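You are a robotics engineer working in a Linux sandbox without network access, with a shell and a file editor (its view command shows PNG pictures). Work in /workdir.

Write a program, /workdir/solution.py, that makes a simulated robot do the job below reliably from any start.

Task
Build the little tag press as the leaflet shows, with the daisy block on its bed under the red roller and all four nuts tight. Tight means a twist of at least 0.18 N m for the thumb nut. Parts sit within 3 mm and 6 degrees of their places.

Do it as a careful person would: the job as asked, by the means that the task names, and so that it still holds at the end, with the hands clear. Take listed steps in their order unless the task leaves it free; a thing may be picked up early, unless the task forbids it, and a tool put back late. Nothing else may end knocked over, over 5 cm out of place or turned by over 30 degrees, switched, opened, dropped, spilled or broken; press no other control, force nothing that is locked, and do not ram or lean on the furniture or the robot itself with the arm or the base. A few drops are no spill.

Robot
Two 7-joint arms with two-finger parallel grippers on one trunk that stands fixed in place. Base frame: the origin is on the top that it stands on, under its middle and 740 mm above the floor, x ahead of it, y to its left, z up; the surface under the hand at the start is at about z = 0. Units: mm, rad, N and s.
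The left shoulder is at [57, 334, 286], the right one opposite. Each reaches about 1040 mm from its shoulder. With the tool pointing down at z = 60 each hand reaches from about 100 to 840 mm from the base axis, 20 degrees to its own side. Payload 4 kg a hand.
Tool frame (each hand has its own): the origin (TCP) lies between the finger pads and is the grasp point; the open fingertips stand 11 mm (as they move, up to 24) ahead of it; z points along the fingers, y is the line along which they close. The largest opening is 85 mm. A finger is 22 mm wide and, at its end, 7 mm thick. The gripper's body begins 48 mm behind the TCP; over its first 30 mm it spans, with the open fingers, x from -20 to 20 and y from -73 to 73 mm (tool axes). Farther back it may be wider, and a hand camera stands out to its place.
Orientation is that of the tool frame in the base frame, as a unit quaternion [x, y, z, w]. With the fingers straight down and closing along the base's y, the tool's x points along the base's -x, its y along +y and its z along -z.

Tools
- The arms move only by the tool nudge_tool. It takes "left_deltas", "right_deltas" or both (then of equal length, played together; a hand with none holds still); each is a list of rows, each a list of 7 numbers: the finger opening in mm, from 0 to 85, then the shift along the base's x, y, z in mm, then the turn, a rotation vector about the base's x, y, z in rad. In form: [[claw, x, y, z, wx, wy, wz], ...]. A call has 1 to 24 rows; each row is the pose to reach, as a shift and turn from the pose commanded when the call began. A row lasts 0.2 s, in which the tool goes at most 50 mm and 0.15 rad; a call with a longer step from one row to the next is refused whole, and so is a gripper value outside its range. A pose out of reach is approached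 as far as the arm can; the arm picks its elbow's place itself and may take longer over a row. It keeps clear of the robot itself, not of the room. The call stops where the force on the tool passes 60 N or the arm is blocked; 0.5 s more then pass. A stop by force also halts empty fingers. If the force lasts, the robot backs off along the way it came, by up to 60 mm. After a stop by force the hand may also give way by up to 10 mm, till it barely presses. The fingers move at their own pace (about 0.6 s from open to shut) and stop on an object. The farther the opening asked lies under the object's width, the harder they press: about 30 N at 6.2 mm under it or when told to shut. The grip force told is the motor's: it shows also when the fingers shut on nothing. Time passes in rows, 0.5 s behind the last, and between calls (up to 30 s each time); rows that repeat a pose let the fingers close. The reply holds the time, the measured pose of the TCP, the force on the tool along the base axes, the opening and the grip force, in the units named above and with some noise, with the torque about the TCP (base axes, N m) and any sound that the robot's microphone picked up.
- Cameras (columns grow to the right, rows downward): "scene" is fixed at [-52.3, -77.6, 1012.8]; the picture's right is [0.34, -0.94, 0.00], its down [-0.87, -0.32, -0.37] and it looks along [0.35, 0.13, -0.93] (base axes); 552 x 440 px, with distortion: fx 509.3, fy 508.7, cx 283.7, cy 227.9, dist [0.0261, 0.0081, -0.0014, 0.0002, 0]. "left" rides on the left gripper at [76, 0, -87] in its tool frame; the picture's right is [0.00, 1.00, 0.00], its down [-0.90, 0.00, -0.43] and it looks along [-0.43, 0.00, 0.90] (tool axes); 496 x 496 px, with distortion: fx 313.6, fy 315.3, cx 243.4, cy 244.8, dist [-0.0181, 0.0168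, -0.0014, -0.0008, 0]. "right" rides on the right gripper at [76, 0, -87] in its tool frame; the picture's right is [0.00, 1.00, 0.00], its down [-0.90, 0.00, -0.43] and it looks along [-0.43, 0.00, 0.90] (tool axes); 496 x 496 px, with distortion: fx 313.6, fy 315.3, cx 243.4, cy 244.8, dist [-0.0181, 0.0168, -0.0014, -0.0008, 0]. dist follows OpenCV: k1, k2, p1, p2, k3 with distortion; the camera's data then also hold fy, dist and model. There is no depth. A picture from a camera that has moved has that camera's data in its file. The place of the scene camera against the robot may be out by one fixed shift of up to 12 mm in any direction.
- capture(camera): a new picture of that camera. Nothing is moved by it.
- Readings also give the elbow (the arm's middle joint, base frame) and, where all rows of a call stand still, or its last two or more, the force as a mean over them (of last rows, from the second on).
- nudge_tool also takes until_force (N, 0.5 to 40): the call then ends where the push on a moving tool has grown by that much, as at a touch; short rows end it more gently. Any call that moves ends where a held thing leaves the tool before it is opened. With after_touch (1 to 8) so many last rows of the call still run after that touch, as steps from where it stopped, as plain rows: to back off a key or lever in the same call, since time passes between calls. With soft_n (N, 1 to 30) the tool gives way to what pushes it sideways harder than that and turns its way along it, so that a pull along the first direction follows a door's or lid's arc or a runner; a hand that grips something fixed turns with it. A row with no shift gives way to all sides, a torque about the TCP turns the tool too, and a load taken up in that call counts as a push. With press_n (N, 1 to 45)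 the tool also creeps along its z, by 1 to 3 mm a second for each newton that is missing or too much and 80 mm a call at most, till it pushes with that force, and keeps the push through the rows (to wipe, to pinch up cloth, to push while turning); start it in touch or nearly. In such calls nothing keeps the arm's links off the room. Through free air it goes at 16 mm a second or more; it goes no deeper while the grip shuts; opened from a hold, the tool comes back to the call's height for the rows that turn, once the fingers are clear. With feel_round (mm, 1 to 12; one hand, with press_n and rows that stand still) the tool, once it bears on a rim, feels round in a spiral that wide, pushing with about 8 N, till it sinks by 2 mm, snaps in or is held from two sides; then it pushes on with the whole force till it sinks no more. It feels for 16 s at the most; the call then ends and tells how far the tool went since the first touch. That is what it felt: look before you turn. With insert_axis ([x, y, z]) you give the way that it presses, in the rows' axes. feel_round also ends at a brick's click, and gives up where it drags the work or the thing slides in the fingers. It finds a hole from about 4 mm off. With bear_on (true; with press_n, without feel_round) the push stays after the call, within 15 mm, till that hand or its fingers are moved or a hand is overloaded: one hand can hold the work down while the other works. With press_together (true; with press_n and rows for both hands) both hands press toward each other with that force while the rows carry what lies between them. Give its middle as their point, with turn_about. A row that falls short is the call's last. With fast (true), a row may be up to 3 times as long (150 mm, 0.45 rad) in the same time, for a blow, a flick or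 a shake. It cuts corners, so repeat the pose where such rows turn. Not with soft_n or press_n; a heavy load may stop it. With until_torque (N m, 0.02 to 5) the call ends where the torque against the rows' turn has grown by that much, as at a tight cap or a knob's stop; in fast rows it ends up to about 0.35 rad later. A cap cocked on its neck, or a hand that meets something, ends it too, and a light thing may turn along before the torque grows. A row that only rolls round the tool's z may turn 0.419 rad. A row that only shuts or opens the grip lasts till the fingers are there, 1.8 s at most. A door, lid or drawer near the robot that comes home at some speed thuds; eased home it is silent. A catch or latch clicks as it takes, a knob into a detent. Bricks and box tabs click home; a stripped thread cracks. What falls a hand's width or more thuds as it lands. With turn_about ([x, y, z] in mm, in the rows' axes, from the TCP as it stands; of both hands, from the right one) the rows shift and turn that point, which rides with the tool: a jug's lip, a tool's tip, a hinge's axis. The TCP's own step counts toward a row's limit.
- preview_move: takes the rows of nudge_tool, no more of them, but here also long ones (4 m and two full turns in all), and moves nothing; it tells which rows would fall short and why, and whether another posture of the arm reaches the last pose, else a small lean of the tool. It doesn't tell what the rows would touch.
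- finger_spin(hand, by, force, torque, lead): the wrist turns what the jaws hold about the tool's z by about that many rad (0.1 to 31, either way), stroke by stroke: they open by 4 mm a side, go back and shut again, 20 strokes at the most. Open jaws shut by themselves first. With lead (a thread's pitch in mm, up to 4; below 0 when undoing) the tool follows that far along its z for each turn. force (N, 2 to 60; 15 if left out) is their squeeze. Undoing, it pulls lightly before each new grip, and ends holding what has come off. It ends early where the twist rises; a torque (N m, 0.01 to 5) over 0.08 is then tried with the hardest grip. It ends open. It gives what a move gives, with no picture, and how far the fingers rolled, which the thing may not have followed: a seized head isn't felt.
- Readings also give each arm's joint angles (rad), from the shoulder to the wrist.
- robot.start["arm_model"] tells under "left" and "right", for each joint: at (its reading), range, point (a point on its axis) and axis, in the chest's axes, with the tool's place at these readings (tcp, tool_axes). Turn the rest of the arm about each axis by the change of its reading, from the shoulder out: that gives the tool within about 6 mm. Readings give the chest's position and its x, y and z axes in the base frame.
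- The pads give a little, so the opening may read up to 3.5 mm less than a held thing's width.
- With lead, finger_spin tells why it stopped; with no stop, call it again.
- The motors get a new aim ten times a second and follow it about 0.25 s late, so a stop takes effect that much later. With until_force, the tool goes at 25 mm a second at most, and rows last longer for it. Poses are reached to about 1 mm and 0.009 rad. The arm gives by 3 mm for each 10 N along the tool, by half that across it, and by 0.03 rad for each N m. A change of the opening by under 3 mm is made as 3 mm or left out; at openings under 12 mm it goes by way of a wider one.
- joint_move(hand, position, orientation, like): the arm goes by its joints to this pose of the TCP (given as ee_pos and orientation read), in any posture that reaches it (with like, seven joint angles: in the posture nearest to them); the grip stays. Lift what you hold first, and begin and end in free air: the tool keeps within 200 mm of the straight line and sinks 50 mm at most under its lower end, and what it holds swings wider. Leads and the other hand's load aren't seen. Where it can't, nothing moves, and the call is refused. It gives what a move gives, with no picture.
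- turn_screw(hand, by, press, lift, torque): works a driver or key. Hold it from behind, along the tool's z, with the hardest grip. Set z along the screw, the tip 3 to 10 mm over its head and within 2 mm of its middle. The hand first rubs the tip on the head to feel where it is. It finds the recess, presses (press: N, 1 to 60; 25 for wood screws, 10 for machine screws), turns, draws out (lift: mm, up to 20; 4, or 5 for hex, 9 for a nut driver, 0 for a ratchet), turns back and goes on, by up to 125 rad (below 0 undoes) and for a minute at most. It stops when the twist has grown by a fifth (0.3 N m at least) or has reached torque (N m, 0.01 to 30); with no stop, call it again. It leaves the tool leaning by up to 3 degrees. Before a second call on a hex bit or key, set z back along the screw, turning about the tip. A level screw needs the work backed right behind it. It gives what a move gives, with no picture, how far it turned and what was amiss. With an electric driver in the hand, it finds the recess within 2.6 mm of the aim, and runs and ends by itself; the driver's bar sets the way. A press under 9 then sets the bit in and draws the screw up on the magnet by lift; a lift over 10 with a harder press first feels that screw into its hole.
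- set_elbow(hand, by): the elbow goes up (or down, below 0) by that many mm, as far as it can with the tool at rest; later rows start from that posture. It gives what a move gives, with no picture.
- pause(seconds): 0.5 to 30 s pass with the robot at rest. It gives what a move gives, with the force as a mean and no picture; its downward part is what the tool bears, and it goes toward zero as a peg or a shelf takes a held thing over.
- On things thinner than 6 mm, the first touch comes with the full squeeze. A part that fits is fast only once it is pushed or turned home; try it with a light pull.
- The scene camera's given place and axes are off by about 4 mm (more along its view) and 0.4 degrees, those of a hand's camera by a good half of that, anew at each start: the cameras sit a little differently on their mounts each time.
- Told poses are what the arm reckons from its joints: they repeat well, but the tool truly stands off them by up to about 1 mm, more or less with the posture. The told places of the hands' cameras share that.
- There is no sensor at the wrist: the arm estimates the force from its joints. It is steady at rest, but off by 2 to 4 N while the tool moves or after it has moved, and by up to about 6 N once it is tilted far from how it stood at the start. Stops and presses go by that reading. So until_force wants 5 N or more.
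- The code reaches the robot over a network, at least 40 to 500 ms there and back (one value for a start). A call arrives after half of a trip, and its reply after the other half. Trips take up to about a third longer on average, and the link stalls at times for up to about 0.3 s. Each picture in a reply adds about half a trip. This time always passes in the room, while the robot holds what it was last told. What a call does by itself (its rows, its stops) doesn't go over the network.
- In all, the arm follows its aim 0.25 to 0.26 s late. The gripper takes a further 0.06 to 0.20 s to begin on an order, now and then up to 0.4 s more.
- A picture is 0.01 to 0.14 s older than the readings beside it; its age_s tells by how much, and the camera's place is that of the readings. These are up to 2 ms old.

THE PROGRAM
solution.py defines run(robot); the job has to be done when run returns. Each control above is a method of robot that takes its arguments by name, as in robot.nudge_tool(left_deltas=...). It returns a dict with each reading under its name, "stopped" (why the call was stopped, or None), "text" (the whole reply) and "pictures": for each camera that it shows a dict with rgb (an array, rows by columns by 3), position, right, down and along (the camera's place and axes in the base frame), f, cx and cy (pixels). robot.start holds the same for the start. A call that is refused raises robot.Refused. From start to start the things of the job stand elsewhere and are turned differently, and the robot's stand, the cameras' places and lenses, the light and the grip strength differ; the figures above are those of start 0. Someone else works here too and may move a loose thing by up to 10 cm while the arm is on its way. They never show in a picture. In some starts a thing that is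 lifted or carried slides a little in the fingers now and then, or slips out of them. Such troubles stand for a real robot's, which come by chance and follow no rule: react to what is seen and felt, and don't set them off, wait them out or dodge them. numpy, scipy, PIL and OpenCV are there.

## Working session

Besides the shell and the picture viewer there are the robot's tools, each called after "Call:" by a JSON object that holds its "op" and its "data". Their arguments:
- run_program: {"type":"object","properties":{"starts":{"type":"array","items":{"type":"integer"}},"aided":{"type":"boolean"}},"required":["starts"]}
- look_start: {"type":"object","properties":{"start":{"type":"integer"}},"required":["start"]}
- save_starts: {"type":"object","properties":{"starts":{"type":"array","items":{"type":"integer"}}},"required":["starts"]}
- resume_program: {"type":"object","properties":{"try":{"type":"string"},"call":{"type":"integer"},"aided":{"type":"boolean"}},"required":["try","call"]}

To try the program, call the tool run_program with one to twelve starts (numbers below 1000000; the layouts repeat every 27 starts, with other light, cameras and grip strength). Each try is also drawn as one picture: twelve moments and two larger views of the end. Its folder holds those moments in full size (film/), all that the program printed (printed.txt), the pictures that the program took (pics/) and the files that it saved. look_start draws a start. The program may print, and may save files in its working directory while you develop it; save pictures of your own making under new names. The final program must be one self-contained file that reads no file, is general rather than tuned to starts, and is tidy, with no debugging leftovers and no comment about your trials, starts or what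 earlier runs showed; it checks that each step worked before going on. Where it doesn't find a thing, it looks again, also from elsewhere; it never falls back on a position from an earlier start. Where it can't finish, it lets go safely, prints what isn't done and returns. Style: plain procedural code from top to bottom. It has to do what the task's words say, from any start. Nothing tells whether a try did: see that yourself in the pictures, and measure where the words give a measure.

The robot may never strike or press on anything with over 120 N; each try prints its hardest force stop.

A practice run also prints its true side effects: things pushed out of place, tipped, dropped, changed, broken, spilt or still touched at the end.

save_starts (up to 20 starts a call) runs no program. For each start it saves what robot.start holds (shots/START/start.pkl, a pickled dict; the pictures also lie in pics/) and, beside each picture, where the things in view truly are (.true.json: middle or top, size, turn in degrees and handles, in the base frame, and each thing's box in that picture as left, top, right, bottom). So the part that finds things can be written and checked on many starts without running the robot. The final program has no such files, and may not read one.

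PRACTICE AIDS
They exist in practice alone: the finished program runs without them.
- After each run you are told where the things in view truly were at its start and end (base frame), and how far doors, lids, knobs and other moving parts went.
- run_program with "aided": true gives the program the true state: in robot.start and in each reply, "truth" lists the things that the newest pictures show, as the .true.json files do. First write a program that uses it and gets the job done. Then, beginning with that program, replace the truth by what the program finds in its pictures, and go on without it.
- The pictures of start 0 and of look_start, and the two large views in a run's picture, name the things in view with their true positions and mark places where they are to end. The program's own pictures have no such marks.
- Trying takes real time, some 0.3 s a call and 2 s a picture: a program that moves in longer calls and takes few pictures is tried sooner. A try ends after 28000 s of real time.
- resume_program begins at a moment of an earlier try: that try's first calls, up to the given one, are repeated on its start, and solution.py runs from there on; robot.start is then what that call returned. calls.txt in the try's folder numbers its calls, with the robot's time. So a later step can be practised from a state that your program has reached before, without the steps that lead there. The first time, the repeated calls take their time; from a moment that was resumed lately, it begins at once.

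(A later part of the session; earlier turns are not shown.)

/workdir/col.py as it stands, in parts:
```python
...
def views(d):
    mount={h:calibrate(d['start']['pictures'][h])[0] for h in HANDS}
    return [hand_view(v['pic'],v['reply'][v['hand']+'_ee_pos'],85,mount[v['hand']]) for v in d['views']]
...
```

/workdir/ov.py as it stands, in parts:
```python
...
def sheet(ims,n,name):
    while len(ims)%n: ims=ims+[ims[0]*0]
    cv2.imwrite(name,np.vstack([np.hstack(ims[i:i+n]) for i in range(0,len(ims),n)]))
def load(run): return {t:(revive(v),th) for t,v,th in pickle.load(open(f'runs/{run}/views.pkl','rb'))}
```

```bash
cd /workdir && cat src/a_head.py src/b_shapes.py src/c_camera.py
```

```text
"""Builds the tag press step by step, as its leaflet shows.

Every part is a small solid model. The hand cameras find the parts by colour and then measure them by
fitting the models' edges to the picture: on the table, in the fingers and on the press.
Poses are 4 x 4 matrices in the base frame, in mm and rad.
"""
import itertools

import cv2
import numpy as np
from scipy.spatial import cKDTree
from scipy.spatial.transform import Rotation

PI = np.pi
BOTH = (-1, 1)
HANDS = ("left", "right")
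UP = np.array([0.0, 0.0, 1.0])

state = {}


# ---------------------------------------------------------------- poses

def pose(shift=(0, 0, 0), turn=(0, 0, 0)):
    result = np.eye(4)
    result[:3, :3] = cv2.Rodrigues(np.array(turn, float))[0]
    result[:3, 3] = shift
    return result


def flat(x, y, yaw=0.0, z=0.0):
    return pose((x, y, z), (0, 0, yaw))


def inverse(frame):
    return np.linalg.inv(frame)


def apply(frame, points):
    return np.asarray(points) @ frame[:3, :3].T + frame[:3, 3]


def raised(frame, height):
    return pose((0, 0, height)) @ frame


def yaw_of(frame):
    return np.arctan2(frame[1, 0], frame[0, 0])


def turn_between(start, end):
    return Rotation.from_matrix(end[:3, :3] @ start[:3, :3].T).as_rotvec()


def distance(one, other):
    return np.linalg.norm(one[:3, 3] - other[:3, 3])


def unit(vectors):
    return vectors / (np.linalg.norm(vectors, axis=-1, keepdims=True) + 1e-12)


def wrap(angle):
    return (angle + PI) % (2 * PI) - PI


def pointing_down(x, y, z, yaw):
    """A tool pose with the fingers straight down; the camera looks toward the direction yaw."""
    return flat(x, y, yaw, z) @ pose(turn=(0, PI, 0))


# ---------------------------------------------------------------- solid models
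# A piece is (convex solids, edge samples). A solid is (planes, corners). An edge sample is a row of: point,
# tangent, the normals of the two faces that meet there, and a radius if it stands for the outline of a rod.

def lifted(points, axis, height):
    return np.insert(np.atleast_2d(points).astype(float), axis, height, axis=1)


def edge(start, end, normal, other_normal, gap, radius=0.0):
    start, end = np.ravel(start), np.ravel(end)
    count = max(1, round(np.linalg.norm(end - start) / gap))
    rest = [*unit(end - start), *normal, *other_normal, radius]
    return [[*(start + (k + 0.5) / count * (end - start)), *rest] for k in range(count)]


def prism(corners, axis, span, gap=2.0):
    corners = np.array(corners, float)
    sides = unit(np.roll(corners, -1, 0) - corners)[:, ::-1] * (1, -1)
    sides *= np.sign(((corners - corners.mean(0)) * sides).sum(1))[:, None]
    normals, cap = lifted(sides, axis, 0), np.eye(3)[axis]
    low, high = lifted(corners, axis, min(span)), lifted(corners, axis, max(span))
    planes = np.vstack([np.c_[normals, (sides * corners).sum(1)], [*cap, max(span)], [*-cap, -min(span)]])
    samples = []
    for k in range(len(corners)):
        samples += edge(high[k - 1], high[k], normals[k - 1], cap, gap)
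        samples += edge(low[k - 1], low[k], normals[k - 1], -cap, gap)
        samples += edge(low[k], high[k], normals[k], normals[k - 1], gap)
    return [(planes, np.vstack([low, high]))], samples


def box(xs, ys, zs, gap=2.0):
    return prism([(xs[0], ys[0]), (xs[1], ys[0]), (xs[1], ys[1]), (xs[0], ys[1])], 2, zs, gap)


def circle(count):
    angles = np.arange(count) * 2 * PI / count
    return np.c_[np.cos(angles), np.sin(angles)]


def ring(middle, radius, axis, height, facing=1, rim=False):
    """A circle on a face: the mouth of a hole, or the rim of a rod."""
    spokes = circle(max(12, round(3.5 * radius)))
    cap = np.eye(3)[axis] * facing
    rows = zip(lifted(middle + radius * spokes, axis, height), lifted(spokes[:, ::-1] * (-1, 1), axis, 0),
               lifted(spokes, axis, 0))
    return [], [[*point, *tangent, *(spoke if rim else cap), *cap, 0] for point, tangent, spoke in rows]


def rod(middle, radius, axis, span, gap=2.0, rims=True):
    solids, _ = prism(middle + radius * circle(12), axis, span, 1e3)
    low, high = sorted(span)
    samples = []
    for side, height in zip(BOTH, (low, high)):
        samples += edge(lifted(middle, axis, low), lifted(middle, axis, high), [0] * 3, [0] * 3, gap, side * radius)
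        samples += ring(middle, radius, axis, height, side, True)[1] if rims else []
    return solids, samples


def model(pieces):
    """Joins pieces, leaving out the edges that lie inside or flush with another piece."""
    solids = [solid for piece in pieces for solid in piece[0]]
    edges = np.array([row for piece in pieces for row in piece[1]])
    points, first, second = edges[:, :3], edges[:, 6:9], edges[:, 9:12]
    cosine = (first * second).sum(1, keepdims=True)
    covered = np.zeros(len(edges), bool)
    for one, other in ((first, second), (second, first)):
        probes = points + 0.1 * one - 0.1 * (other - cosine * one)
        for planes, _ in solids:
            covered |= np.all(probes @ planes[:, :3].T < planes[:, 3] - 1e-6, axis=1)
    return {"solids": solids, "edges": edges[~covered], "corners": np.vstack([corners for _, corners in solids])}


def guide_block(height, web):
    """A block whose flanges slide over a side frame; web is what the axle's notch leaves of its middle."""
    pieces = [box((-5.5, 5.5), (-11, 11), web)]
    for a in BOTH:
        pieces.append(box((a * 5.5, a * 10.5), (-11, 11), (0, height)))
        pieces += [box((a * 10.5, a * 15), (b * 8.7, b * 11), (0, height)) for b in BOTH]
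    return model(pieces)


def make_models():
    """Each part has its origin under its middle as it stands upright; the rollers' origin is on their axis."""
    base = [box((-100, 100), (-70, 70), (0, 14), 4)]
    frame = [box((-5.6, 5.6), (-8, 8), (0, 17))]
    bar = [box((-37, 37), (-8, 8), (0, 10))]
    bed = [box((-80, 80), (-28, 28), (0, 10), 3)]
    rubber = [rod((0, 0), 16, 0, (-37.5, 37.5)), rod((0, 0), 5, 0, (-64, 64), 3, False)]
    for a in BOTH:
        base.append(box((a * 56.3, a * 67.8), (-30.6, 30.6), (14, 51), 3))
        for b in BOTH:
            base += [box((a * 56.3, a * 67.8), (b * 30.6, b * 34), (14, 57.4), 3),
                     rod((a * STUD[0], b * STUD[1]), 2.9, 2, (14, 136.5), 3, False),
                     ring((a * STUD[0], b * STUD[1]), 2, 2, STUD_TOP)]
        frame += [prism([(a * 37, 0), (a * 37, 100), (a * 12.8, 100), (a * 11.2, 97), (a * 11.2, 0)], 1, (-8, 8)),
                  prism([(a * 11.2, 0), (a * 11.2, 33), (a * 7.8, 33), (a * 5.6, 30.8), (a * 5.6, 0)], 1, (-8, 8)),
                  box((-19.5, 19.5), (a * 8, a * 14), (0, 3.5)), ring((a * STUD[0], 0), 3.65, 2, 100)]
        bar += [ring((a * STUD[0], 0), 3.8, 2, 10), ring((a * STUD[0], 0), 3.8, 2, 0, -1)]
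        bed += [box((a * 25.8, a * 28.5), (-22.4, 22.4), (10, 14)), box((-25.8, 25.8), (a * 19.9, a * 22.4), (10, 14))]
        rubber.append(rod((0, 0), 14, 0, (a * 64, a * 80)))
    petal = np.array([(4, 0), (7.4, 3.5), (11.8, 3.5), (15.4, 0), (11.8, -3.5), (7.4, -3.5)])
    petals = [prism(petal @ [[c, s], [-s, c]], 2, (15, 17.5), 4) for c, s in circle(6)]
    return {
        "base": model(base), "frame": model(frame), "bar": model(bar), "bed": model(bed), "rubber": model(rubber),
        "steel": model([rod((0, 0), 14.7, 0, (-36.5, 36.5)), rod((0, 0), 7.5, 0, (-40, 40)),
                        rod((0, 0), 4.8, 0, (-58, 58), 1.5)]),
        "daisy": model([box((-25, 25), (-19, 19), (0, 15))] + petals),
        "bearing": guide_block(50.5, (0, 44.5)),
        "pressure": guide_block(18.7, (4, 18.7)),
        "nut": model([rod((0, 0), 12.85, 2, (5, 15)), rod((0, 0), 8, 2, (0, 5)),
                      ring((0, 0), 3.1, 2, 15), ring((0, 0), 3.1, 2, 0, -1)]),
        "rest": model([box((-35, 35), (-60, 60), (0, 7), 4)]),
        "leaflet": model([prism([(0, 0), (2, 0), (136, 265), (134, 265)], 1, (-210, 210), 8)]),
    }


STUD = (27.0, 50.0)
STUD_TOP = 138.0
MODELS = make_models()


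# ---------------------------------------------------------------- cameras and edge fitting

MOUNT = np.array([[0, -0.90264, -0.43040, 75.8], [1, 0, 0, 0], [0, -0.43040, 0.90264, -86.3], [0, 0, 0, 1]])
PAD_EDGES = [((11, 49.5, -23), (11, 49.5, 3), 12), ((11, 44.4, -23), (11, 44.4, 3), 12),
             ((9.5, 45, 10.6), (9.5, 48, 10.6), 8), ((11, 45, -25.7), (11, 48.3, -25.7), 6),
             ((-4, 42.5, 11.05), (4, 42.5, 11.05), 10), ((-10.25, 42.5, -10), (-10.25, 42.5, 2), 10)]


def fingertip(opening):
    """How far the fingertips stand ahead of the TCP."""
    return np.interp(opening, (0, 16, 30, 45, 56, 66, 74, 85), (24, 23.8, 23, 21.3, 19.3, 17, 14.7, 11))


def finger_solids(opening):
    """The fingers as they hide things from their hand's camera, in the tool frame."""
    inner, tip = opening / 2, fingertip(opening)
    pieces = [box((-30, 30), (-40, 40), (-70, -46), 1e3)]
    for a in BOTH:
        pieces += [box((-12, 12), (a * (inner - 0.4), a * (inner + 9)), (tip - 39, tip + 0.8), 1e3),
                   box((-9, 9), (a * (inner + 7), a * (inner + 16)), (tip - 39, tip - 4), 1e3),
                   box((-20, 20), (a * (inner * 0.6), a * 75), (-70, tip - 41), 1e3)]
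    return {"solids": [piece[0][0] for piece in pieces]}


def make_view(picture, camera):
    return {"rgb": picture["rgb"], "camera": camera, "focal": np.array([picture["f"], picture["fy"]]),
            "centre": np.array([picture["cx"], picture["cy"]]), "dist": np.array(picture["dist"], float),
            "image": cv2.GaussianBlur(picture["rgb"].astype(np.float32), (0, 0), 0.7), "blockers": []}


def hand_view(picture, position, opening, mount):
    tool = np.eye(4)
    axes = np.column_stack([picture["right"], picture["down"], picture["along"]]) @ MOUNT[:3, :3].T
    tool[:3, :3], tool[:3, 3] = Rotation.from_matrix(axes).as_matrix(), position
    view = make_view(picture, tool @ mount)
    view.update(tool=tool, opening=opening, blockers=[(finger_solids(opening), tool)])
    return view


def project(view, points):
    local = (np.asarray(points) - view["camera"][:3, 3]) @ view["camera"][:3, :3]
    depth = np.maximum(local[..., 2], 1.0)
    x, y = local[..., 0] / depth, local[..., 1] / depth
    k1, k2, p1, p2 = view["dist"][:4]
    square = np.minimum(x * x + y * y, 4.0)
    gain = 1 + k1 * square + k2 * square ** 2
    bent = np.stack([x * gain + 2 * p1 * x * y + p2 * (square + 2 * x * x),
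                     y * gain + 2 * p2 * x * y + p1 * (square + 2 * y * y)], -1)
    return bent * view["focal"] + view["centre"]


def on_level(view, pixels, height):
    """Where the rays through these pixels meet the level plane at that height."""
    matrix = np.array([[view["focal"][0], 0, view["centre"][0]], [0, view["focal"][1], view["centre"][1]], [0, 0, 1]])
    straight = cv2.undistortPoints(np.reshape(pixels, (-1, 1, 2)).astype(float), matrix, view["dist"])[:, 0]
    rays = np.c_[straight, np.ones(len(straight))] @ view["camera"][:3, :3].T
    eye = view["camera"][:3, 3]
    return eye + rays * ((height - eye[2]) / np.minimum(rays[:, 2:], -0.02))


def in_picture(view, pixels, border=3):
    return np.all((pixels >= border) & (pixels < np.array(view["rgb"].shape[1::-1]) - border), axis=-1)


def sample(image, pixels):
    pixels = np.asarray(pixels, np.float32)
    return cv2.remap(image, pixels[..., 0], pixels[..., 1], cv2.INTER_CUBIC, borderMode=cv2.BORDER_REPLICATE)


def hidden(points, eye, things):
    """Which points are hidden from the eye by these (model, pose) pairs."""
    result = np.zeros(len(points), bool)
    for shape, frame in things:
        back = inverse(frame)
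        local, local_eye = apply(back, points), apply(back, eye)
        for planes, _ in shape["solids"]:
            at_point = planes[:, 3:] - 0.12 - planes[:, :3] @ local.T
            at_eye = (planes[:, 3] - 0.12 - planes[:, :3] @ local_eye)[:, None]
            rate = at_point - at_eye
            along = at_point / np.where(np.abs(rate) < 1e-9, 1e-9, rate)
            result |= np.where(rate < 0, along, 0).max(0).clip(0) < np.where(rate >= 0, along, 1).min(0).clip(None, 1)
    return result


def silhouette(view, things):
    """A mask of the pixels that these (model, pose) pairs cover."""
    mask = np.zeros(view["rgb"].shape[:2], np.uint8)
    for shape, frame in things:
        for _, corners in shape["solids"]:
            pixels = np.clip(project(view, apply(frame, corners)), -2000, 2500)
            cv2.fillConvexPoly(mask, cv2.convexHull(np.round(pixels * 4).astype(np.int32)), 1, shift=2)
    return mask


def edge_points(edges, frame, eye):
    """The edge samples in the base frame, a rod's outline set to where the eye sees it."""
    points, tangents, radius = apply(frame, edges[:, :3]), edges[:, 3:6] @ frame[:3, :3].T, edges[:, 12:]
    toward = eye - points
    toward -= tangents * (toward * tangents).sum(1, keepdims=True)
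    sine = radius / np.maximum(np.linalg.norm(toward, axis=1, keepdims=True), 20)
    toward = unit(toward)
    return points + radius * (np.sqrt(1 - sine ** 2) * np.cross(tangents, toward) + sine * toward), tangents


def edge_pixels(view, points, tangents):
    """Pixels, edge normals in the picture, and pixels per mm along the edge."""
    pixels = project(view, points)
    run = project(view, points + 0.1 * tangents) - pixels
    return pixels, unit(run)[:, ::-1] * (-1, 1), np.linalg.norm(run, axis=1) * 10


def visible_edges(view, shape, frame, others=(), most=None):
    edges = shape["edges"]
    if most and len(edges) > most:
        edges = edges[np.linspace(0, len(edges) - 1, most).astype(int)]
    eye = view["camera"][:3, 3]
    points, tangents = edge_points(edges, frame, eye)
    pixels, _, stretch = edge_pixels(view, points, tangents)
    scale = view["focal"][0] / np.linalg.norm(points - eye, axis=1)
    keep = in_picture(view, pixels) & (stretch > 0.2 * scale)
    keep[keep] = ~hidden(points[keep], eye, [(shape, frame), *others, *view["blockers"]])
    return edges[keep]


def nearest_edge(view, pixels, normals, reach):
    """For each sample: how far along its normal the picture has an edge, and how strong that is."""
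    steps = np.arange(-reach - 1.5, reach + 1.51, 0.5)
    line = pixels[:, None] + steps[None, :, None] * normals[:, None]
    sideways = (normals[:, ::-1] * (-1, 1))[:, None]
    profile = sum(sample(view["image"], line + k * sideways) for k in (-1, 0, 1)) / 3
    slope = np.linalg.norm(profile[:, 2:] - profile[:, :-2], axis=2)
    before, here, after, steps = slope[:, :-2], slope[:, 1:-1], slope[:, 2:], steps[2:-2]
    peaks = (here >= before) & (here > after) & (here > 2.5)
    merit = np.where(peaks, np.sqrt(here) * np.exp(-0.5 * (steps / reach) ** 2), 0)
    best = (np.arange(len(pixels)), merit.argmax(1))
    offset = steps[best[1]] + 0.25 * (before - after)[best] / np.minimum((before - 2 * here + after)[best], -1e-6)
    return np.where(peaks[best], offset, reach), np.where(peaks[best], here[best], 0)


def crowded(pixels, normals):
    """Which samples have a second edge running so close by that the two blur into one."""
    one, other = cKDTree(pixels).query_pairs(4, output_type="ndarray").T
    apart = np.abs(((pixels[one] - pixels[other]) * normals[one]).sum(1))
    close = (np.abs((normals[one] * normals[other]).sum(1)) > 0.9) & (apart > 0.7) & (apart < 2.6)
    result = np.zeros(len(pixels), bool)
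    result[one[close]] = result[other[close]] = True
    return result


def fit(view, things, spread, axes=None, others=(), reaches=(6, 4, 3, 2, 2, 1.5)):
    """Moves (model, pose) pairs as one body till their edges lie on the picture's.

    spread is how far they may be off along and about the axes. Returns the motion, the share of the
    visible edge samples that were found, and the number of those samples.
    """
    axes = pose(things[0][1][:3, 3]) if axes is None else axes
    eye, along = view["camera"][:3, 3], view["camera"][:3, 2]
    change, motion, weights = np.zeros(6), np.eye(4), 1 / np.array(spread, float) ** 2
    for step, reach in enumerate(reaches):
        moved = [(shape, motion @ frame) for shape, frame in things]
        if step in (0, 3):
            seen = [visible_edges(view, *thing, [*moved[:k], *moved[k + 1:], *others]) for k, thing in enumerate(moved)]
        found = [edge_points(edges, frame, eye) for edges, (_, frame) in zip(seen, moved)]
        points, tangents = (np.vstack(column) for column in zip(*found))
        if len(points) < 12:
            return motion, 0.0, len(points)
        pixels, normals, _ = edge_pixels(view, points, tangents)
        offset, strength = nearest_edge(view, pixels, normals, reach)
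        trust = np.minimum(strength / 15, 1) ** 2 / (1 + (offset / (0.3 * reach)) ** 2)
        if reach <= 3:
            trust[crowded(pixels, normals)] *= 0.15
        depth = ((points - eye) @ along)[:, None]
        across = normals @ view["camera"][:3, :2].T
        slope = view["focal"][0] / depth * (across - along * ((points - eye) * across).sum(1, keepdims=True) / depth)
        rows = np.c_[slope @ axes[:3, :3], np.cross(points - axes[:3, 3], slope) @ axes[:3, :3]]
        change += np.linalg.solve(rows.T @ (rows * trust[:, None]) + np.diag(weights),
                                  rows.T @ (trust * offset) - weights * change)
        motion = axes @ pose(change[:3], change[3:]) @ inverse(axes)
    return motion, float(np.mean((np.abs(offset) < 0.9) & (strength > 4))), len(points)


def calibrate(picture):
    """The camera's true place on its hand, from where it sees the open fingers' pads, and how well they fit."""
    rows = [row for a in BOTH for start, end, count in PAD_EDGES
            for row in edge(np.multiply(start, (1, a, 1)), np.multiply(end, (1, a, 1)), UP, UP,
                            np.linalg.norm(np.subtract(end, start)) / count)]
    pads = {"solids": [], "edges": np.array(rows)}
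    view = make_view(picture, MOUNT)
    points = pads["edges"][:, :3]
    _, normals, _ = edge_pixels(view, points, pads["edges"][:, 3:6])
    across = np.arange(-4.5, 4.6, 0.4)
    shifts = np.array(list(itertools.product(across, across, np.arange(-9, 9.1, 1.0)))) @ MOUNT[:3, :3].T
    pixels = project(view, points + shifts[:, None])
    contrast = np.linalg.norm(sample(view["image"], pixels + normals) - sample(view["image"], pixels - normals), axis=2)
    rough = pose(shifts[np.sqrt(contrast).mean(1).argmax()])
    motion, share, _ = fit(view, [(pads, rough)], (5, 5, 5, 1e-4, 1e-4, 0.003), pose(), reaches=(2.5, 2, 2, 1.5, 1.5))
    return inverse(motion @ rough) @ MOUNT, share
```

```bash
cd /workdir && cat src/e_arm.py ex3.py
```

```text
# ---------------------------------------------------------------- the arms

UPPER_ARM, FOREARM, WRIST = 420.8, 314.4, 309.5
SIDE = {"left": 1, "right": -1}
SWIVELS = (0.35, 0.0, 0.7, -0.35, 1.0)


def shoulder(hand):
    point = state["start"]["arm_model"][hand]["point"]
    return np.add(state["start"]["chest position"], (point[0][0], point[0][1], point[1][2]))


def euler_angles(matrix):
    return (np.arctan2(matrix[1, 2], matrix[0, 2]), np.arccos(np.clip(matrix[2, 2], -1, 1)),
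            np.arctan2(matrix[2, 1], -matrix[2, 0]))


def posture(hand, tool, swivel):
    """Joint angles for a tool pose with the elbow swung outward by swivel, the elbow, and the room to the limits."""
    side, root = SIDE[hand], shoulder(hand)
    line = tool[:3, 3] - WRIST * tool[:3, 2] - root
    length = np.linalg.norm(line)
    if not 200 < length < UPPER_ARM + FOREARM - 3:
        return None, None, -1.0
    line /= length
    along = (UPPER_ARM ** 2 - FOREARM ** 2 + length ** 2) / (2 * length)
    upward = unit(UP - line[2] * line)
    outward = np.cos(swivel) * upward + np.sin(swivel) * side * np.cross(upward, line)
    upper = (along * line + np.sqrt(UPPER_ARM ** 2 - along ** 2) * outward) / UPPER_ARM
    lower = (length * line - UPPER_ARM * upper) / FOREARM
    hinge = unit(np.cross(upper, lower))
    first = euler_angles(np.column_stack([np.cross(hinge, upper), hinge, upper]))
    last = euler_angles(np.array([np.cross(hinge, lower), hinge, lower]) @ tool[:3, :3] * (-1, -1, 1))
    joints = np.array([*first, np.arccos(upper @ lower), *last]) * (-side, 1, side, 1, side, 1, side)
    limits = np.array(state["start"]["arm_model"][hand]["range"])
    room = min((joints - limits[:, 0]).min(), (limits[:, 1] - joints).min())
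    return joints, root + UPPER_ARM * upper, room


def best_posture(hand, tool):
    options = [posture(hand, tool, swivel) for swivel in SWIVELS]
    return max(options, key=lambda option: min(option[2], 0.3))


def command(name, **arguments):
    reply = getattr(state["robot"], name)(**arguments)
    if "left_ee_pos" in reply:
        state["reply"] = reply
    return reply


def reading(hand, name):
    return state["reply"][f"{hand}_{name}"]


def tool_pose(hand):
    return pose(reading(hand, "ee_pos"), Rotation.from_quat(reading(hand, "orientation")).as_rotvec())


def look(hand):
    picture = command("capture", camera=hand)["pictures"][hand]
    view = hand_view(picture, reading(hand, "ee_pos"), reading(hand, "opening"), state["mount"][hand])
    view["hand"] = hand
    return view


def swing_to(hand, tool, joints=None):
    """Goes by the joints to a pose high in free air. Tells whether the robot took the order."""
    joints = best_posture(hand, tool)[0] if joints is None else joints
    if joints is None:
        return False
    try:
        command("joint_move", hand=hand, position=tool[:3, 3].tolist(), like=joints.tolist(),
                orientation=Rotation.from_matrix(tool[:3, :3]).as_quat().tolist())
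    except state["robot"].Refused:
        return False
    return distance(tool_pose(hand), tool) < 15


def between(start, end, count):
    turn = turn_between(start, end)
    shift = end[:3, 3] - start[:3, 3]
    return [pose(start[:3, 3] + shift * k / count, turn * k / count) @ pose(turn=turn_between(np.eye(4), start))
            for k in range(1, count + 1)]


def as_rows(start, poses, claw):
    return [[float(claw), *(goal[:3, 3] - start[:3, 3]).tolist(), *turn_between(start, goal).tolist()] for goal in poses]


def move(hand, goals, step=40.0, **options):
    """Goes through these poses in straight lines. Tells whether the tool came to the last one."""
    poses = [tool_pose(hand)]
    for goal in goals:
        count = max(distance(poses[-1], goal) / step, np.linalg.norm(turn_between(poses[-1], goal)) / 0.125, 1)
        poses += between(poses[-1], goal, int(np.ceil(count)))
    poses.append(poses[-1])
    for first in range(1, len(poses) - 1, 22):
        rows = as_rows(poses[first - 1], poses[first:first + 22], state["claw"][hand])
        reply = command("nudge_tool", **{hand + "_deltas": rows}, **options)
        if reply["stopped"] or distance(tool_pose(hand), poses[first:first + 22][-1]) > 5:
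            return False
    return True


def set_claw(hand, opening):
    state["claw"][hand] = float(np.clip(opening, 0, 85))
    command("nudge_tool", **{hand + "_deltas": [[state["claw"][hand], 0, 0, 0, 0, 0, 0]]})
    return reading(hand, "opening")



import pickle,time
LOG=open('log.txt','w')
def note(*a): print(*[np.round(x,2) if isinstance(x,(float,np.ndarray)) else x for x in a],file=LOG,flush=True)
KIND={'tag press base':'base','side frame':'frame','bearing block':'bearing','pressure block':'pressure','bridge bar':'bar','steel roller':'steel','rubber roller':'rubber','press bed':'bed','daisy relief block':'daisy','thumb nut':'nut'}
VIEWS=[]
def vec(m): return np.r_[m[:3,3],np.degrees(Rotation.from_matrix(m[:3,:3]).as_rotvec())]
def keep(tag,view,things):
    VIEWS.append((tag,{k:v for k,v in view.items() if k!='image'},things)); pickle.dump(VIEWS,open('views.pkl','wb'))
GR={'frame':(0,74,(0,0,77)),'steel':(PI/2,29,(0,0,-7)),'rubber':(PI/2,32,(0,0,-7)),'bed':(0,57,(0,0,10.6)),'daisy':(0,50,(0,0,6)),
    'bearing':(PI/2,22,(0,0,36)),'pressure':(PI/2,22,(0,0,11.5)),'bar':(PI/2,16,(0,0,2)),'nut':(0,26,(0,0,5))}
STEPS=[('frame',0,50,14,0,138),('frame',0,-50,14,0,138),('steel',0,0,36,PI/2,120),('bed',0,0,51,0,58),('daisy',0,0,61,0,65),('bearing',0,50,47,0,114),('bearing',0,-50,47,0,114),
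 ('rubber',0,0,96.5,PI/2,120),('pressure',0,50,97.5,0,114),('pressure',0,-50,97.5,0,114),('bar',0,50,116,0,138),('bar',0,-50,116,0,138),('nut',27,50,126,0,138),('nut',-27,-50,126,0,138),('nut',27,-50,126,0,138),('nut',-27,50,126,0,138)]
def grasp(kind,flip):
    a,w,p=GR[kind]
    return pointing_down(p[0],p[1],p[2]+fingertip(w),a+PI/2+flip*PI)
def high(t,z=330):
    t=t.copy();t[2,3]=z;return t
def goodness(h,t):
    j,_,room=best_posture(h,t)
    return -9 if j is None or room<0.05 else -abs(j[6])
def travel(h,goal):
    move(h,[high(tool_pose(h))])
    if not swing_to(h,high(goal)): note('swing failed')
    if not move(h,[goal]): note('move failed',state['reply']['text'][-300:])
def press_things(): return [(MODELS['base'],state['press'])]+[(MODELS[k],state['press']@p) for k,p in state['built']]
def force(h): return np.array(reading(h,'ft_force'))
def do_step(n):
    kind,x,y,z,yaw,entry=STEPS[n]
    w=GR[kind][1];shape=MODELS[kind]
    t=[t for t in state['loose'] if t['kind']==kind][0];state['loose']=[o for o in state['loose'] if o is not t]
    h='left' if t['pose'][1,3]>0 else 'right'
    if np.linalg.norm((t['pose'][:3,3]-shoulder(h))[:2])<245: h=HANDS[h=='left']
    other=HANDS[h=='left']
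    if state.get('active')==other:
        move(other,[high(tool_pose(other),400)]);swing_to(other,pointing_down(250,SIDE[other]*600,430,SIDE[other]*3.6))
    state['active']=h
    G=max([grasp(kind,f) for f in (0,1)],key=lambda g:goodness(h,t['pose']@g))
    note('=====',n,kind,h,state['reply']['t'])
    state['claw'][h]=85
    travel(h,raised(t['pose']@G,70 if kind!='frame' else 50))
    r=robot_.capture(camera=h)
    cands=[truth_pose(c) for c in r['truth'] if KIND.get(c['name'])==kind]+[t['pose']]
    P=min(cands,key=lambda p:distance(p,t['pose']))
    if distance(P,t['pose'])>5:
        note('MOVED',vec(P),vec(t['pose']));G=max([grasp(kind,f) for f in (0,1)],key=lambda g:goodness(h,P@g));travel(h,raised(P@G,70))
    v=look(h)
    m,s,c=fit(v,[(shape,P)],(3,3,0.3,1e-3,1e-3,0.05 if kind!='nut' else 1e-4));note('pre',vec(inverse(P)@m@P),s,c);P=m@P
    keep(f'{n}pre',v,[(kind,P)])
    state['claw'][h]=min(85,w+16)
    move(h,[raised(P@G,25)]);move(h,[P@G],step=10)
    note('at grasp err',vec(inverse(P@G)@tool_pose(h)),force(h))
    o=set_claw(h,0);note('opening',o,reading(h,'gripper_force'),force(h))
    inhand=inverse(tool_pose(h))@P
    inhand[1,3]=0
    move(h,[raised(tool_pose(h),60)])
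    v=look(h);m,s,c=fit(v,[(shape,v['tool']@inhand)],(2,0.5,1,0.01,0.05,0.02),v['tool']);new=inverse(v['tool'])@m@v['tool']@inhand
    note('inhand',vec(new@inverse(inhand)),s,c,force(h),reading(h,'opening'));inhand=new
    keep(f'{n}held',v,[(kind,v['tool']@inhand)])
    T=max([flat(x,y,yaw+f*PI,z) for f in (0,1)],key=lambda T:goodness(h,state['press']@T@inverse(inhand)))
    goal=lambda up:raised(state['press']@T@inverse(inhand),up)
    up=entry-z+8+(0 if kind not in('steel','rubber') else 5)
    travel(h,goal(max(up,130-z)));move(h,[goal(up)],step=15)
    for k in range(2):
        v=look(h)
        m,s,c=fit(v,[(shape,v['tool']@inhand)],(1.5,0.5,0.6,0.01,0.03,0.02),v['tool'],others=press_things());new=inverse(v['tool'])@m@v['tool']@inhand
        note('hover inhand',vec(new@inverse(inhand)),s,c);inhand=new
        m,s,c=fit(v,press_things(),(3,3,0.3,1e-3,1e-3,0.03),others=[(shape,v['tool']@inhand)]);note('press',vec(inverse(state['press'])@m@state['press']),s,c);state['press']=m@state['press']
        keep(f'{n}hover{k}',v,[(kind,v['tool']@inhand),('base',state['press'])]+[(kk,state['press']@p) for kk,p in state['built']])
        note('off',vec(inverse(state['press']@T)@v['tool']@inhand))
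        if k==0: move(h,[goal(up+4),goal(up-4)],step=4)
    low={'pressure':4.5,'nut':6}.get(kind,-3)
    ok=move(h,[goal(up-14)],step=2,until_force=7)
    note('entry',ok,state['reply']['stopped'],vec(inverse(state['press']@T)@tool_pose(h)@inhand),force(h))
    if ok and up-14>low:
        if up-14>10: ok=move(h,[goal(8)],step=5,until_force=10);note('mid',ok,state['reply']['stopped'],vec(inverse(state['press']@T)@tool_pose(h)@inhand),force(h))
        if ok: ok=move(h,[goal(low)],step=1.5,until_force=6)
    command('pause',seconds=0.5)
    note('down',ok,vec(inverse(state['press']@T)@tool_pose(h)@inhand),force(h))
    v=look(h);keep(f'{n}down',v,[(kind,v['tool']@inhand)])
    if kind=='nut':
        for k in range(5):
            r=command('finger_spin',hand=h,by=31,force=15,torque=0.25,lead=1.0)
            note('spin',r['text'][:0],{k:v for k,v in r.items() if not k.startswith(('left_','right_','chest','truth','text'))},vec(inverse(state['press']@T)@tool_pose(h)@inhand))
            v=look(h);keep(f'{n}spin{k}',v,[])
            if r['stopped'] or 'twist' in r['text']: break
    set_claw(h,w+8)
    move(h,[raised(tool_pose(h),15)],step=8);state['claw'][h]=min(w+20,85);move(h,[high(tool_pose(h),215)])
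    state['built'].append((kind,T))
    v=look(h)
    m,s,c=fit(v,[(shape,state['press']@T)],(2,2,2,0.02,0.02,0.02),others=press_things()[:-1]);note('placed',vec(inverse(state['press']@T)@m@state['press']@T),s,c)
    keep(f'{n}after',v,[('base',state['press'])]+[(kk,state['press']@p) for kk,p in state['built']])
def truth_pose(t):
    k=KIND[t['name']];roller=k in('steel','rubber')
    return flat(*t['centre'][:2],np.radians(t['yaw']+90*roller),t['centre'][2] if roller else 0)
def run(robot):
    global robot_
    robot_=robot
    state.update(robot=robot,start=robot.start,reply=robot.start,claw={h:85. for h in HANDS},mount={h:MOUNT for h in HANDS},built=[])
    for h in HANDS: state['mount'][h],s=calibrate(robot.start['pictures'][h]);note(h,s,state['mount'][h][:3,3])
    T=list(robot.start['truth'])
    for h in HANDS:
        move(h,[high(tool_pose(h),400)]);swing_to(h,pointing_down(250,SIDE[h]*600,430,SIDE[h]*3.6))
        T+=[t for t in robot.capture(camera=h)['truth'] if t not in T]
    state['loose']=[dict(kind=KIND[t['name']],pose=truth_pose(t)) for t in T if t['name'] in KIND]
    state['press']=state['loose'][0]['pose']
    for n in range(13): do_step(n)
```

```bash
cd /workdir && cat ds.py col.py gm.py ov.py plotlay.py vis0.py; ls runs/011_start23 runs/008_start0 runs/008_start0/pics | head -80; ls v
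```

```text
import pickle,glob,numpy as np,json
from plotlay import truth as saved_truth
KIND={'tag press base':'base','side frame':'frame','bearing block':'bearing','pressure block':'pressure','bridge bar':'bar','steel roller':'steel','rubber roller':'rubber','press bed':'bed','daisy relief block':'daisy','thumb nut':'nut'}
def starts(): return sorted(int(p.split('start')[1].split('/')[0]) for p in glob.glob('runs/00[89]_*/survey.pkl')+glob.glob('runs/010_*/survey.pkl'))
def load(i):
    p=(glob.glob(f'runs/00[89]_start{i}/survey.pkl')+glob.glob(f'runs/010_start{i}/survey.pkl'))[0]
    d=pickle.load(open(p,'rb'))
    T=[]
    for t in d['truth']+[t for v in d['views'] for t in v['truth']]:
        if not any(o['name']==t['name'] and o['centre']==t['centre'] for o in T): T.append(t)
    d['all']=T
    d['start']=pickle.load(open(f'shots/{i}/start.pkl','rb'))
    return d
if __name__=='__main__':
    import collections
    names=collections.defaultdict(set)
    for i in starts():
        d=load(i);T=d['all']
        b=[t for t in T if t['name']=='tag press base'][0]
        s=''
        for t in T:
            names[t['name']].add(tuple(t.get('size',())))
            if 'leaflet' in t['name'] or 'rest' in t['name'] or 'card' in t['name'] or 'sheet' in t['name']:
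                a=np.radians(t['yaw']);v=np.subtract(b['centre'][:2],t['centre'][:2])
                s+=f" {t['name']} {t['centre'][:2]} {t['yaw']} base rel {np.round([v@[np.cos(a),np.sin(a)],v@[-np.sin(a),np.cos(a)]])};"
        print(i,sum(t['name'] in KIND for t in T),s)
    for k,v in names.items(): print(k,list(v)[:2])
from ov import *
import ds
def tpose(t):
    k=ds.KIND[t['name']];r=k in('steel','rubber')
    return k,flat(*t['centre'][:2],np.radians(t['yaw']+90*r),t['centre'][2] if r else 0)
def views(d):
    mount={h:calibrate(d['start']['pictures'][h])[0] for h in HANDS}
    return [hand_view(v['pic'],v['reply'][v['hand']+'_ee_pos'],85,mount[v['hand']]) for v in d['views']]
def table_colour(view):
    grid=np.mgrid[4:496:8,4:496:8].reshape(2,-1).T
    P=on_level(view,grid,0)
    ok=(P[:,0]>20)&(P[:,0]<850)&(np.abs(P[:,1])<560)&(silhouette(view,view['blockers'])[grid[:,1],grid[:,0]]==0)
    c=np.log(view['image'][grid[ok,1],grid[ok,0]]+4)
    c=c[c.mean(1)>np.percentile(c.mean(1),15)]
    b=c[:,2]-c[:,0]
    return np.median(c[(b>np.percentile(b,70))&(b<np.percentile(b,95))],0)
if __name__=='__main__':
  R=[];tiles={}
  for i in ds.starts():
    d=ds.load(i);T=[tpose(t) for t in d['all'] if t['name'] in ds.KIND]
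    for n,v in enumerate(views(d)):
        tc=table_colour(v);L=np.log(v['image']+4)-tc
        R.append(('table',i,n,0,0,tc,None))
        for k,p in T:
            u=project(v,apply(p,MODELS[k]['corners']))
            if not in_picture(v,u).all(): continue
            m=silhouette(v,[(MODELS[k],p)])
            if (m&silhouette(v,v['blockers'])).any(): continue
            mo,s,c=fit(v,[(MODELS[k],p)],(3,3,.1,1e-4,1e-4,.03),reaches=(3,2,2,1.5))
            m=cv2.erode(silhouette(v,[(MODELS[k],mo@p)]),np.ones((3,3)))
            if m.sum()<5: continue
            R.append((k,i,n,s,np.linalg.norm((mo@p-p)[:2,3]),np.median(L[m>0],0),L[m>0][::max(1,int(m.sum())//40)]))
  pickle.dump(R,open('col.pkl','wb'))
  for k in ['table']+list(ds.KIND.values()):
    r=[x for x in R if x[0]==k and (k=='table' or x[3]>0.5)]
    c=np.array([x[5] for x in r]);f=np.c_[c[:,0]-c[:,1],c[:,2]-c[:,1],c.mean(1)]
    print(k,len(r),sum(x[0]==k for x in R),'share',np.percentile([x[3] for x in r],[5,50]).round(2),'err',np.percentile([x[4] for x in r],[50,95]).round(1),*[np.percentile(f[:,j],[1,10,50,90,99]).round(2) for j in range(3)])
from col import *
tiles=[]
gx,gy=np.mgrid[-100:1100:5,-750:750:5]
P=np.stack([gx,gy,0*gx],-1).astype(float)
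for i in [0,1,2,6,9,11,15,19,21,22,24,14]:
    d=ds.load(i);best=np.full(gx.shape,9.);rgb=np.zeros(gx.shape+(3,))
    for v in views(d):
        tc=table_colour(v);L=np.log(v['image']+4)-tc
        f=np.dstack([L[...,0]-L[...,1],L[...,2]-L[...,1],L.mean(2)])
        u=project(v,P);ok=in_picture(v,u)&(sample(silhouette(v,v['blockers']),u)==0)&((P-v['camera'][:3,3])@v['camera'][:3,2]>50)
        s=sample(f.astype(np.float32),u);dist=np.maximum(np.abs(s[...,0]-s[...,1])/0.1,np.abs(s[...,0]+s[...,1])/0.12)
        dist=np.maximum(dist,np.abs(s[...,2])/0.6)
        w=ok&(dist<best);best[w]=dist[w];rgb[w]=(np.exp(sample(L.astype(np.float32),u))*[120,140,160])[w]
    im=np.clip(rgb,0,255).astype(np.uint8)[...,::-1].copy();im[best<1]=(im[best<1]*0.5+[120,30,0]).astype(np.uint8)
    im=cv2.resize(im[::-1,::-1],None,fx=1.6,fy=1.6);cv2.putText(im,str(i),(5,20),0,0.7,(255,255,255),2);tiles.append(im)
sheet(tiles,4,'v/a.png')
import pickle,sys,numpy as np,cv2,glob
exec(''.join(open(f).read() for f in sorted(glob.glob('src/[a-c]_*.py'))))
def revive(v):
    v['image']=cv2.GaussianBlur(v['rgb'].astype(np.float32),(0,0),0.7);return v
def overlay(v,things,centre=None,half=248,size=600,gamma=0.8,dots=True):
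    th=[(MODELS[k],p) for k,p in things]
    u=np.array([248,248.]) if centre is None else project(v,np.array(centre,float))
    s=size/(2*half);M=np.array([[s,0,size/2-s*u[0]],[0,s,size/2-s*u[1]]])
    im=cv2.warpAffine(v['rgb'][:,:,::-1],M,(size,size),flags=cv2.INTER_CUBIC)
    im=(255*(im/255.)**gamma).astype(np.uint8)
    if dots:
      for i,(sh,p) in enumerate(th):
        e=visible_edges(v,sh,p,th[:i]+th[i+1:])
        if not len(e): continue
        px=project(v,edge_points(e,p,v['camera'][:3,3])[0])@M[:,:2].T+M[:,2]
        for q in px: cv2.circle(im,(int(q[0]*8),int(q[1]*8)),8,[(0,255,0),(255,255,0),(0,255,255)][i%3],-1,cv2.LINE_AA,3)
    return im
def sheet(ims,n,name):
    while len(ims)%n: ims=ims+[ims[0]*0]
    cv2.imwrite(name,np.vstack([np.hstack(ims[i:i+n]) for i in range(0,len(ims),n)]))
def load(run): return {t:(revive(v),th) for t,v,th in pickle.load(open(f'runs/{run}/views.pkl','rb'))}
import json,glob,numpy as np,cv2,pickle
def truth(i):
    out=[]
    for f in glob.glob(f'shots/{i}/pics/*.true.json'):
        for t in json.load(open(f))['things']:
            if not any(o['name']==t['name'] and o['centre']==t['centre'] for o in out): out.append(t)
    return out
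col={'tag press base':(60,60,60),'side frame':(150,100,255),'bearing block':(150,200,200),'pressure block':(0,0,0),'bridge bar':(160,160,160),'steel roller':(200,120,120),'rubber roller':(0,0,220),'press bed':(100,200,100),'daisy relief block':(255,0,0),'thumb nut':(0,170,220)}
if __name__=='__main__':
  tiles=[]
  for i in range(27):
    T=truth(i); s=0.22
    im=np.full((230,410,3),255,np.uint8)
    P=lambda x,y:(int(205-y*s),int(200-x*s))
    for y in(330,-330): cv2.circle(im,P(60,y),int(46*s),(0,128,0),1)
    cv2.circle(im,P(0,0),int(46*s),(0,128,0),1)
    for t in T:
        c=t['centre'];a=np.radians(t['yaw']);w,h=t['size'][:2]
        if t['tilt']>45: w,h=t['size'][0],t['size'][2]
        pts=[P(c[0]+np.cos(a)*u*w/2-np.sin(a)*v*h/2,c[1]+np.sin(a)*u*w/2+np.cos(a)*v*h/2) for u,v in((1,1),(1,-1),(-1,-1),(-1,1))]
        cv2.fillPoly(im,[np.array(pts)],col.get(t['name'],(255,0,255)))
    cv2.putText(im,f'{i} n={len(T)}',(5,15),0,0.5,(0,0,0))
    cv2.rectangle(im,(0,0),(409,229),(0,0,0))
    tiles.append(im)
    b=[t for t in T if t['name']=='tag press base']
    xy=np.array([t['centre'][:2] for t in T])
    print(i,len(T),b[0]['centre'],b[0]['yaw'],xy.min(0),xy.max(0),[(t['centre'],t['yaw']) for t in T if 'roller' in t['name']])
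  tiles.append(tiles[0]*0)
  cv2.imwrite('v/lay.png',np.vstack([np.hstack(tiles[r*4:r*4+4]) for r in range(7)]))
  import collections
  S=collections.defaultdict(set)
  for i in range(40):
    for t in truth(i): S[t['name']].add((tuple(t['size']),t['tilt'],tuple(t['foot_top_z']),tuple(k for k in t)))
  for k,v in S.items(): print(k,v)
import pickle,cv2,numpy as np
def proj(pic,P):
    P=np.atleast_2d(P).astype(float)-pic['position']
    x=P@pic['right'];y=P@pic['down'];z=P@pic['along']
    x=x/z;y=y/z;k1,k2,p1,p2,k3=pic['dist'];r=x*x+y*y;g=1+k1*r+k2*r*r
    return np.c_[pic['f']*(x*g+2*p1*x*y+p2*(r+2*x*x))+pic['cx'],pic['fy']*(y*g+p1*(r+2*y*y)+2*p2*x*y)+pic['cy']]
def crop(pic,c,half,size=530,gamma=1.0,rot=True):
    u=proj(pic,c)[0]; s=size/(2*half)
    M=np.array([[s,0,size/2-s*u[0]],[0,s,size/2-s*u[1]]])
    im=cv2.warpAffine(pic['rgb'][:,:,::-1],M,(size,size),flags=cv2.INTER_CUBIC)
    im=(255*(im/255.)**gamma).astype(np.uint8)
    return cv2.rotate(im,cv2.ROTATE_180) if rot else im
def sheet(ims,n,name):
    while len(ims)%n: ims=ims+[ims[0]*0]
    cv2.imwrite(name,np.vstack([np.hstack(ims[i:i+n]) for i in range(0,len(ims),n)]))
runs/008_start0:
calls.txt
film
film.png
pics
printed.txt
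solution.py
survey.pkl

runs/008_start0/pics:
000_left.json
000_left.png
000_right.json
000_right.png
000_scene.json
000_scene.png
007_right.json
007_right.png
010_right.json
010_right.png
012_right.json
012_right.png
015_right.json
015_right.png
018_right.json
018_right.png
021_left.json
021_left.png
024_left.json
024_left.png
026_left.json
026_left.png
029_left.json
029_left.png
032_left.json
032_left.png
033_scene.json
033_scene.png

runs/011_start23:
calls.txt
film
film.png
log.txt
pics
printed.txt
solution.py
views.pkl
a.png
b.png
lay.png
leaf0.png
leaf1.png
leaf2.png
m0.png
m1.png
m2.png
m3.png
m4.png
s0.png
sv_007_start1.png
sv_007_start11.png
sv_007_start6.png
```

View /workdir/start0/pics/000_scene.png

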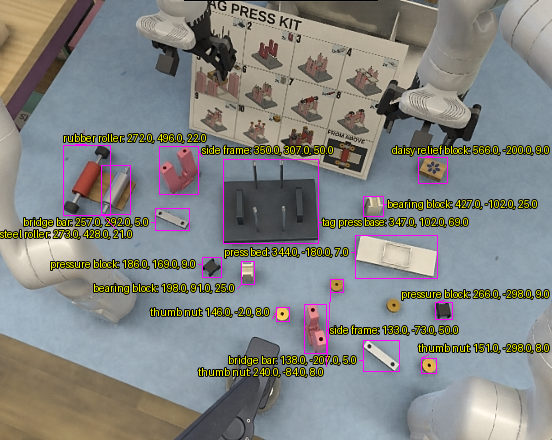

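```bash
cd /workdir && cat > d7.py <<'EOF'
from col import *
import sys
for i in map(int,sys.argv[1:]):
    d=ds.load(i)
    ims=[cv2.resize(v['rgb'][:,:,::-1],(400,400)) for v in views(d)]
    sheet(ims,5,f'v/sv{i}.png')
EOF
python d7.py 15 6; cat ex2.py
```

```text
import pickle,time
def run(robot):
    state.update(robot=robot,start=robot.start,reply=robot.start,claw={h:85. for h in HANDS},mount={h:MOUNT for h in HANDS})
    out=[];T=list(robot.start['truth'])
    def park(h): return swing_to(h,pointing_down(250,SIDE[h]*600,430,SIDE[h]*3.6))
    for h in HANDS: move(h,[raised(tool_pose(h),400-tool_pose(h)[2,3])])
    park("left")
    for h in ('right','left'):
        s=SIDE[h]
        for x,y,z,yaw in [(330,120,430,3.14),(520,60,400,-0.2),(600,330,380,0.1),(330,400,430,0.2),(250,600,430,3.6)][::1]:
            t=pointing_down(x,s*y,z,s*yaw);t0=time.time()
            ok=swing_to(h,t)
            if not ok: print(h,x,y)
            r=robot.capture(camera=h)
            out.append(dict(hand=h,pic=r['pictures'][h],reply={k:v for k,v in state['reply'].items() if k not in('pictures','truth')},truth=r['truth']))
    r=robot.capture(camera='scene')
    pickle.dump(dict(views=out,scene=r['pictures']['scene'],truth=T+r['truth']),open('survey.pkl','wb'))
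```

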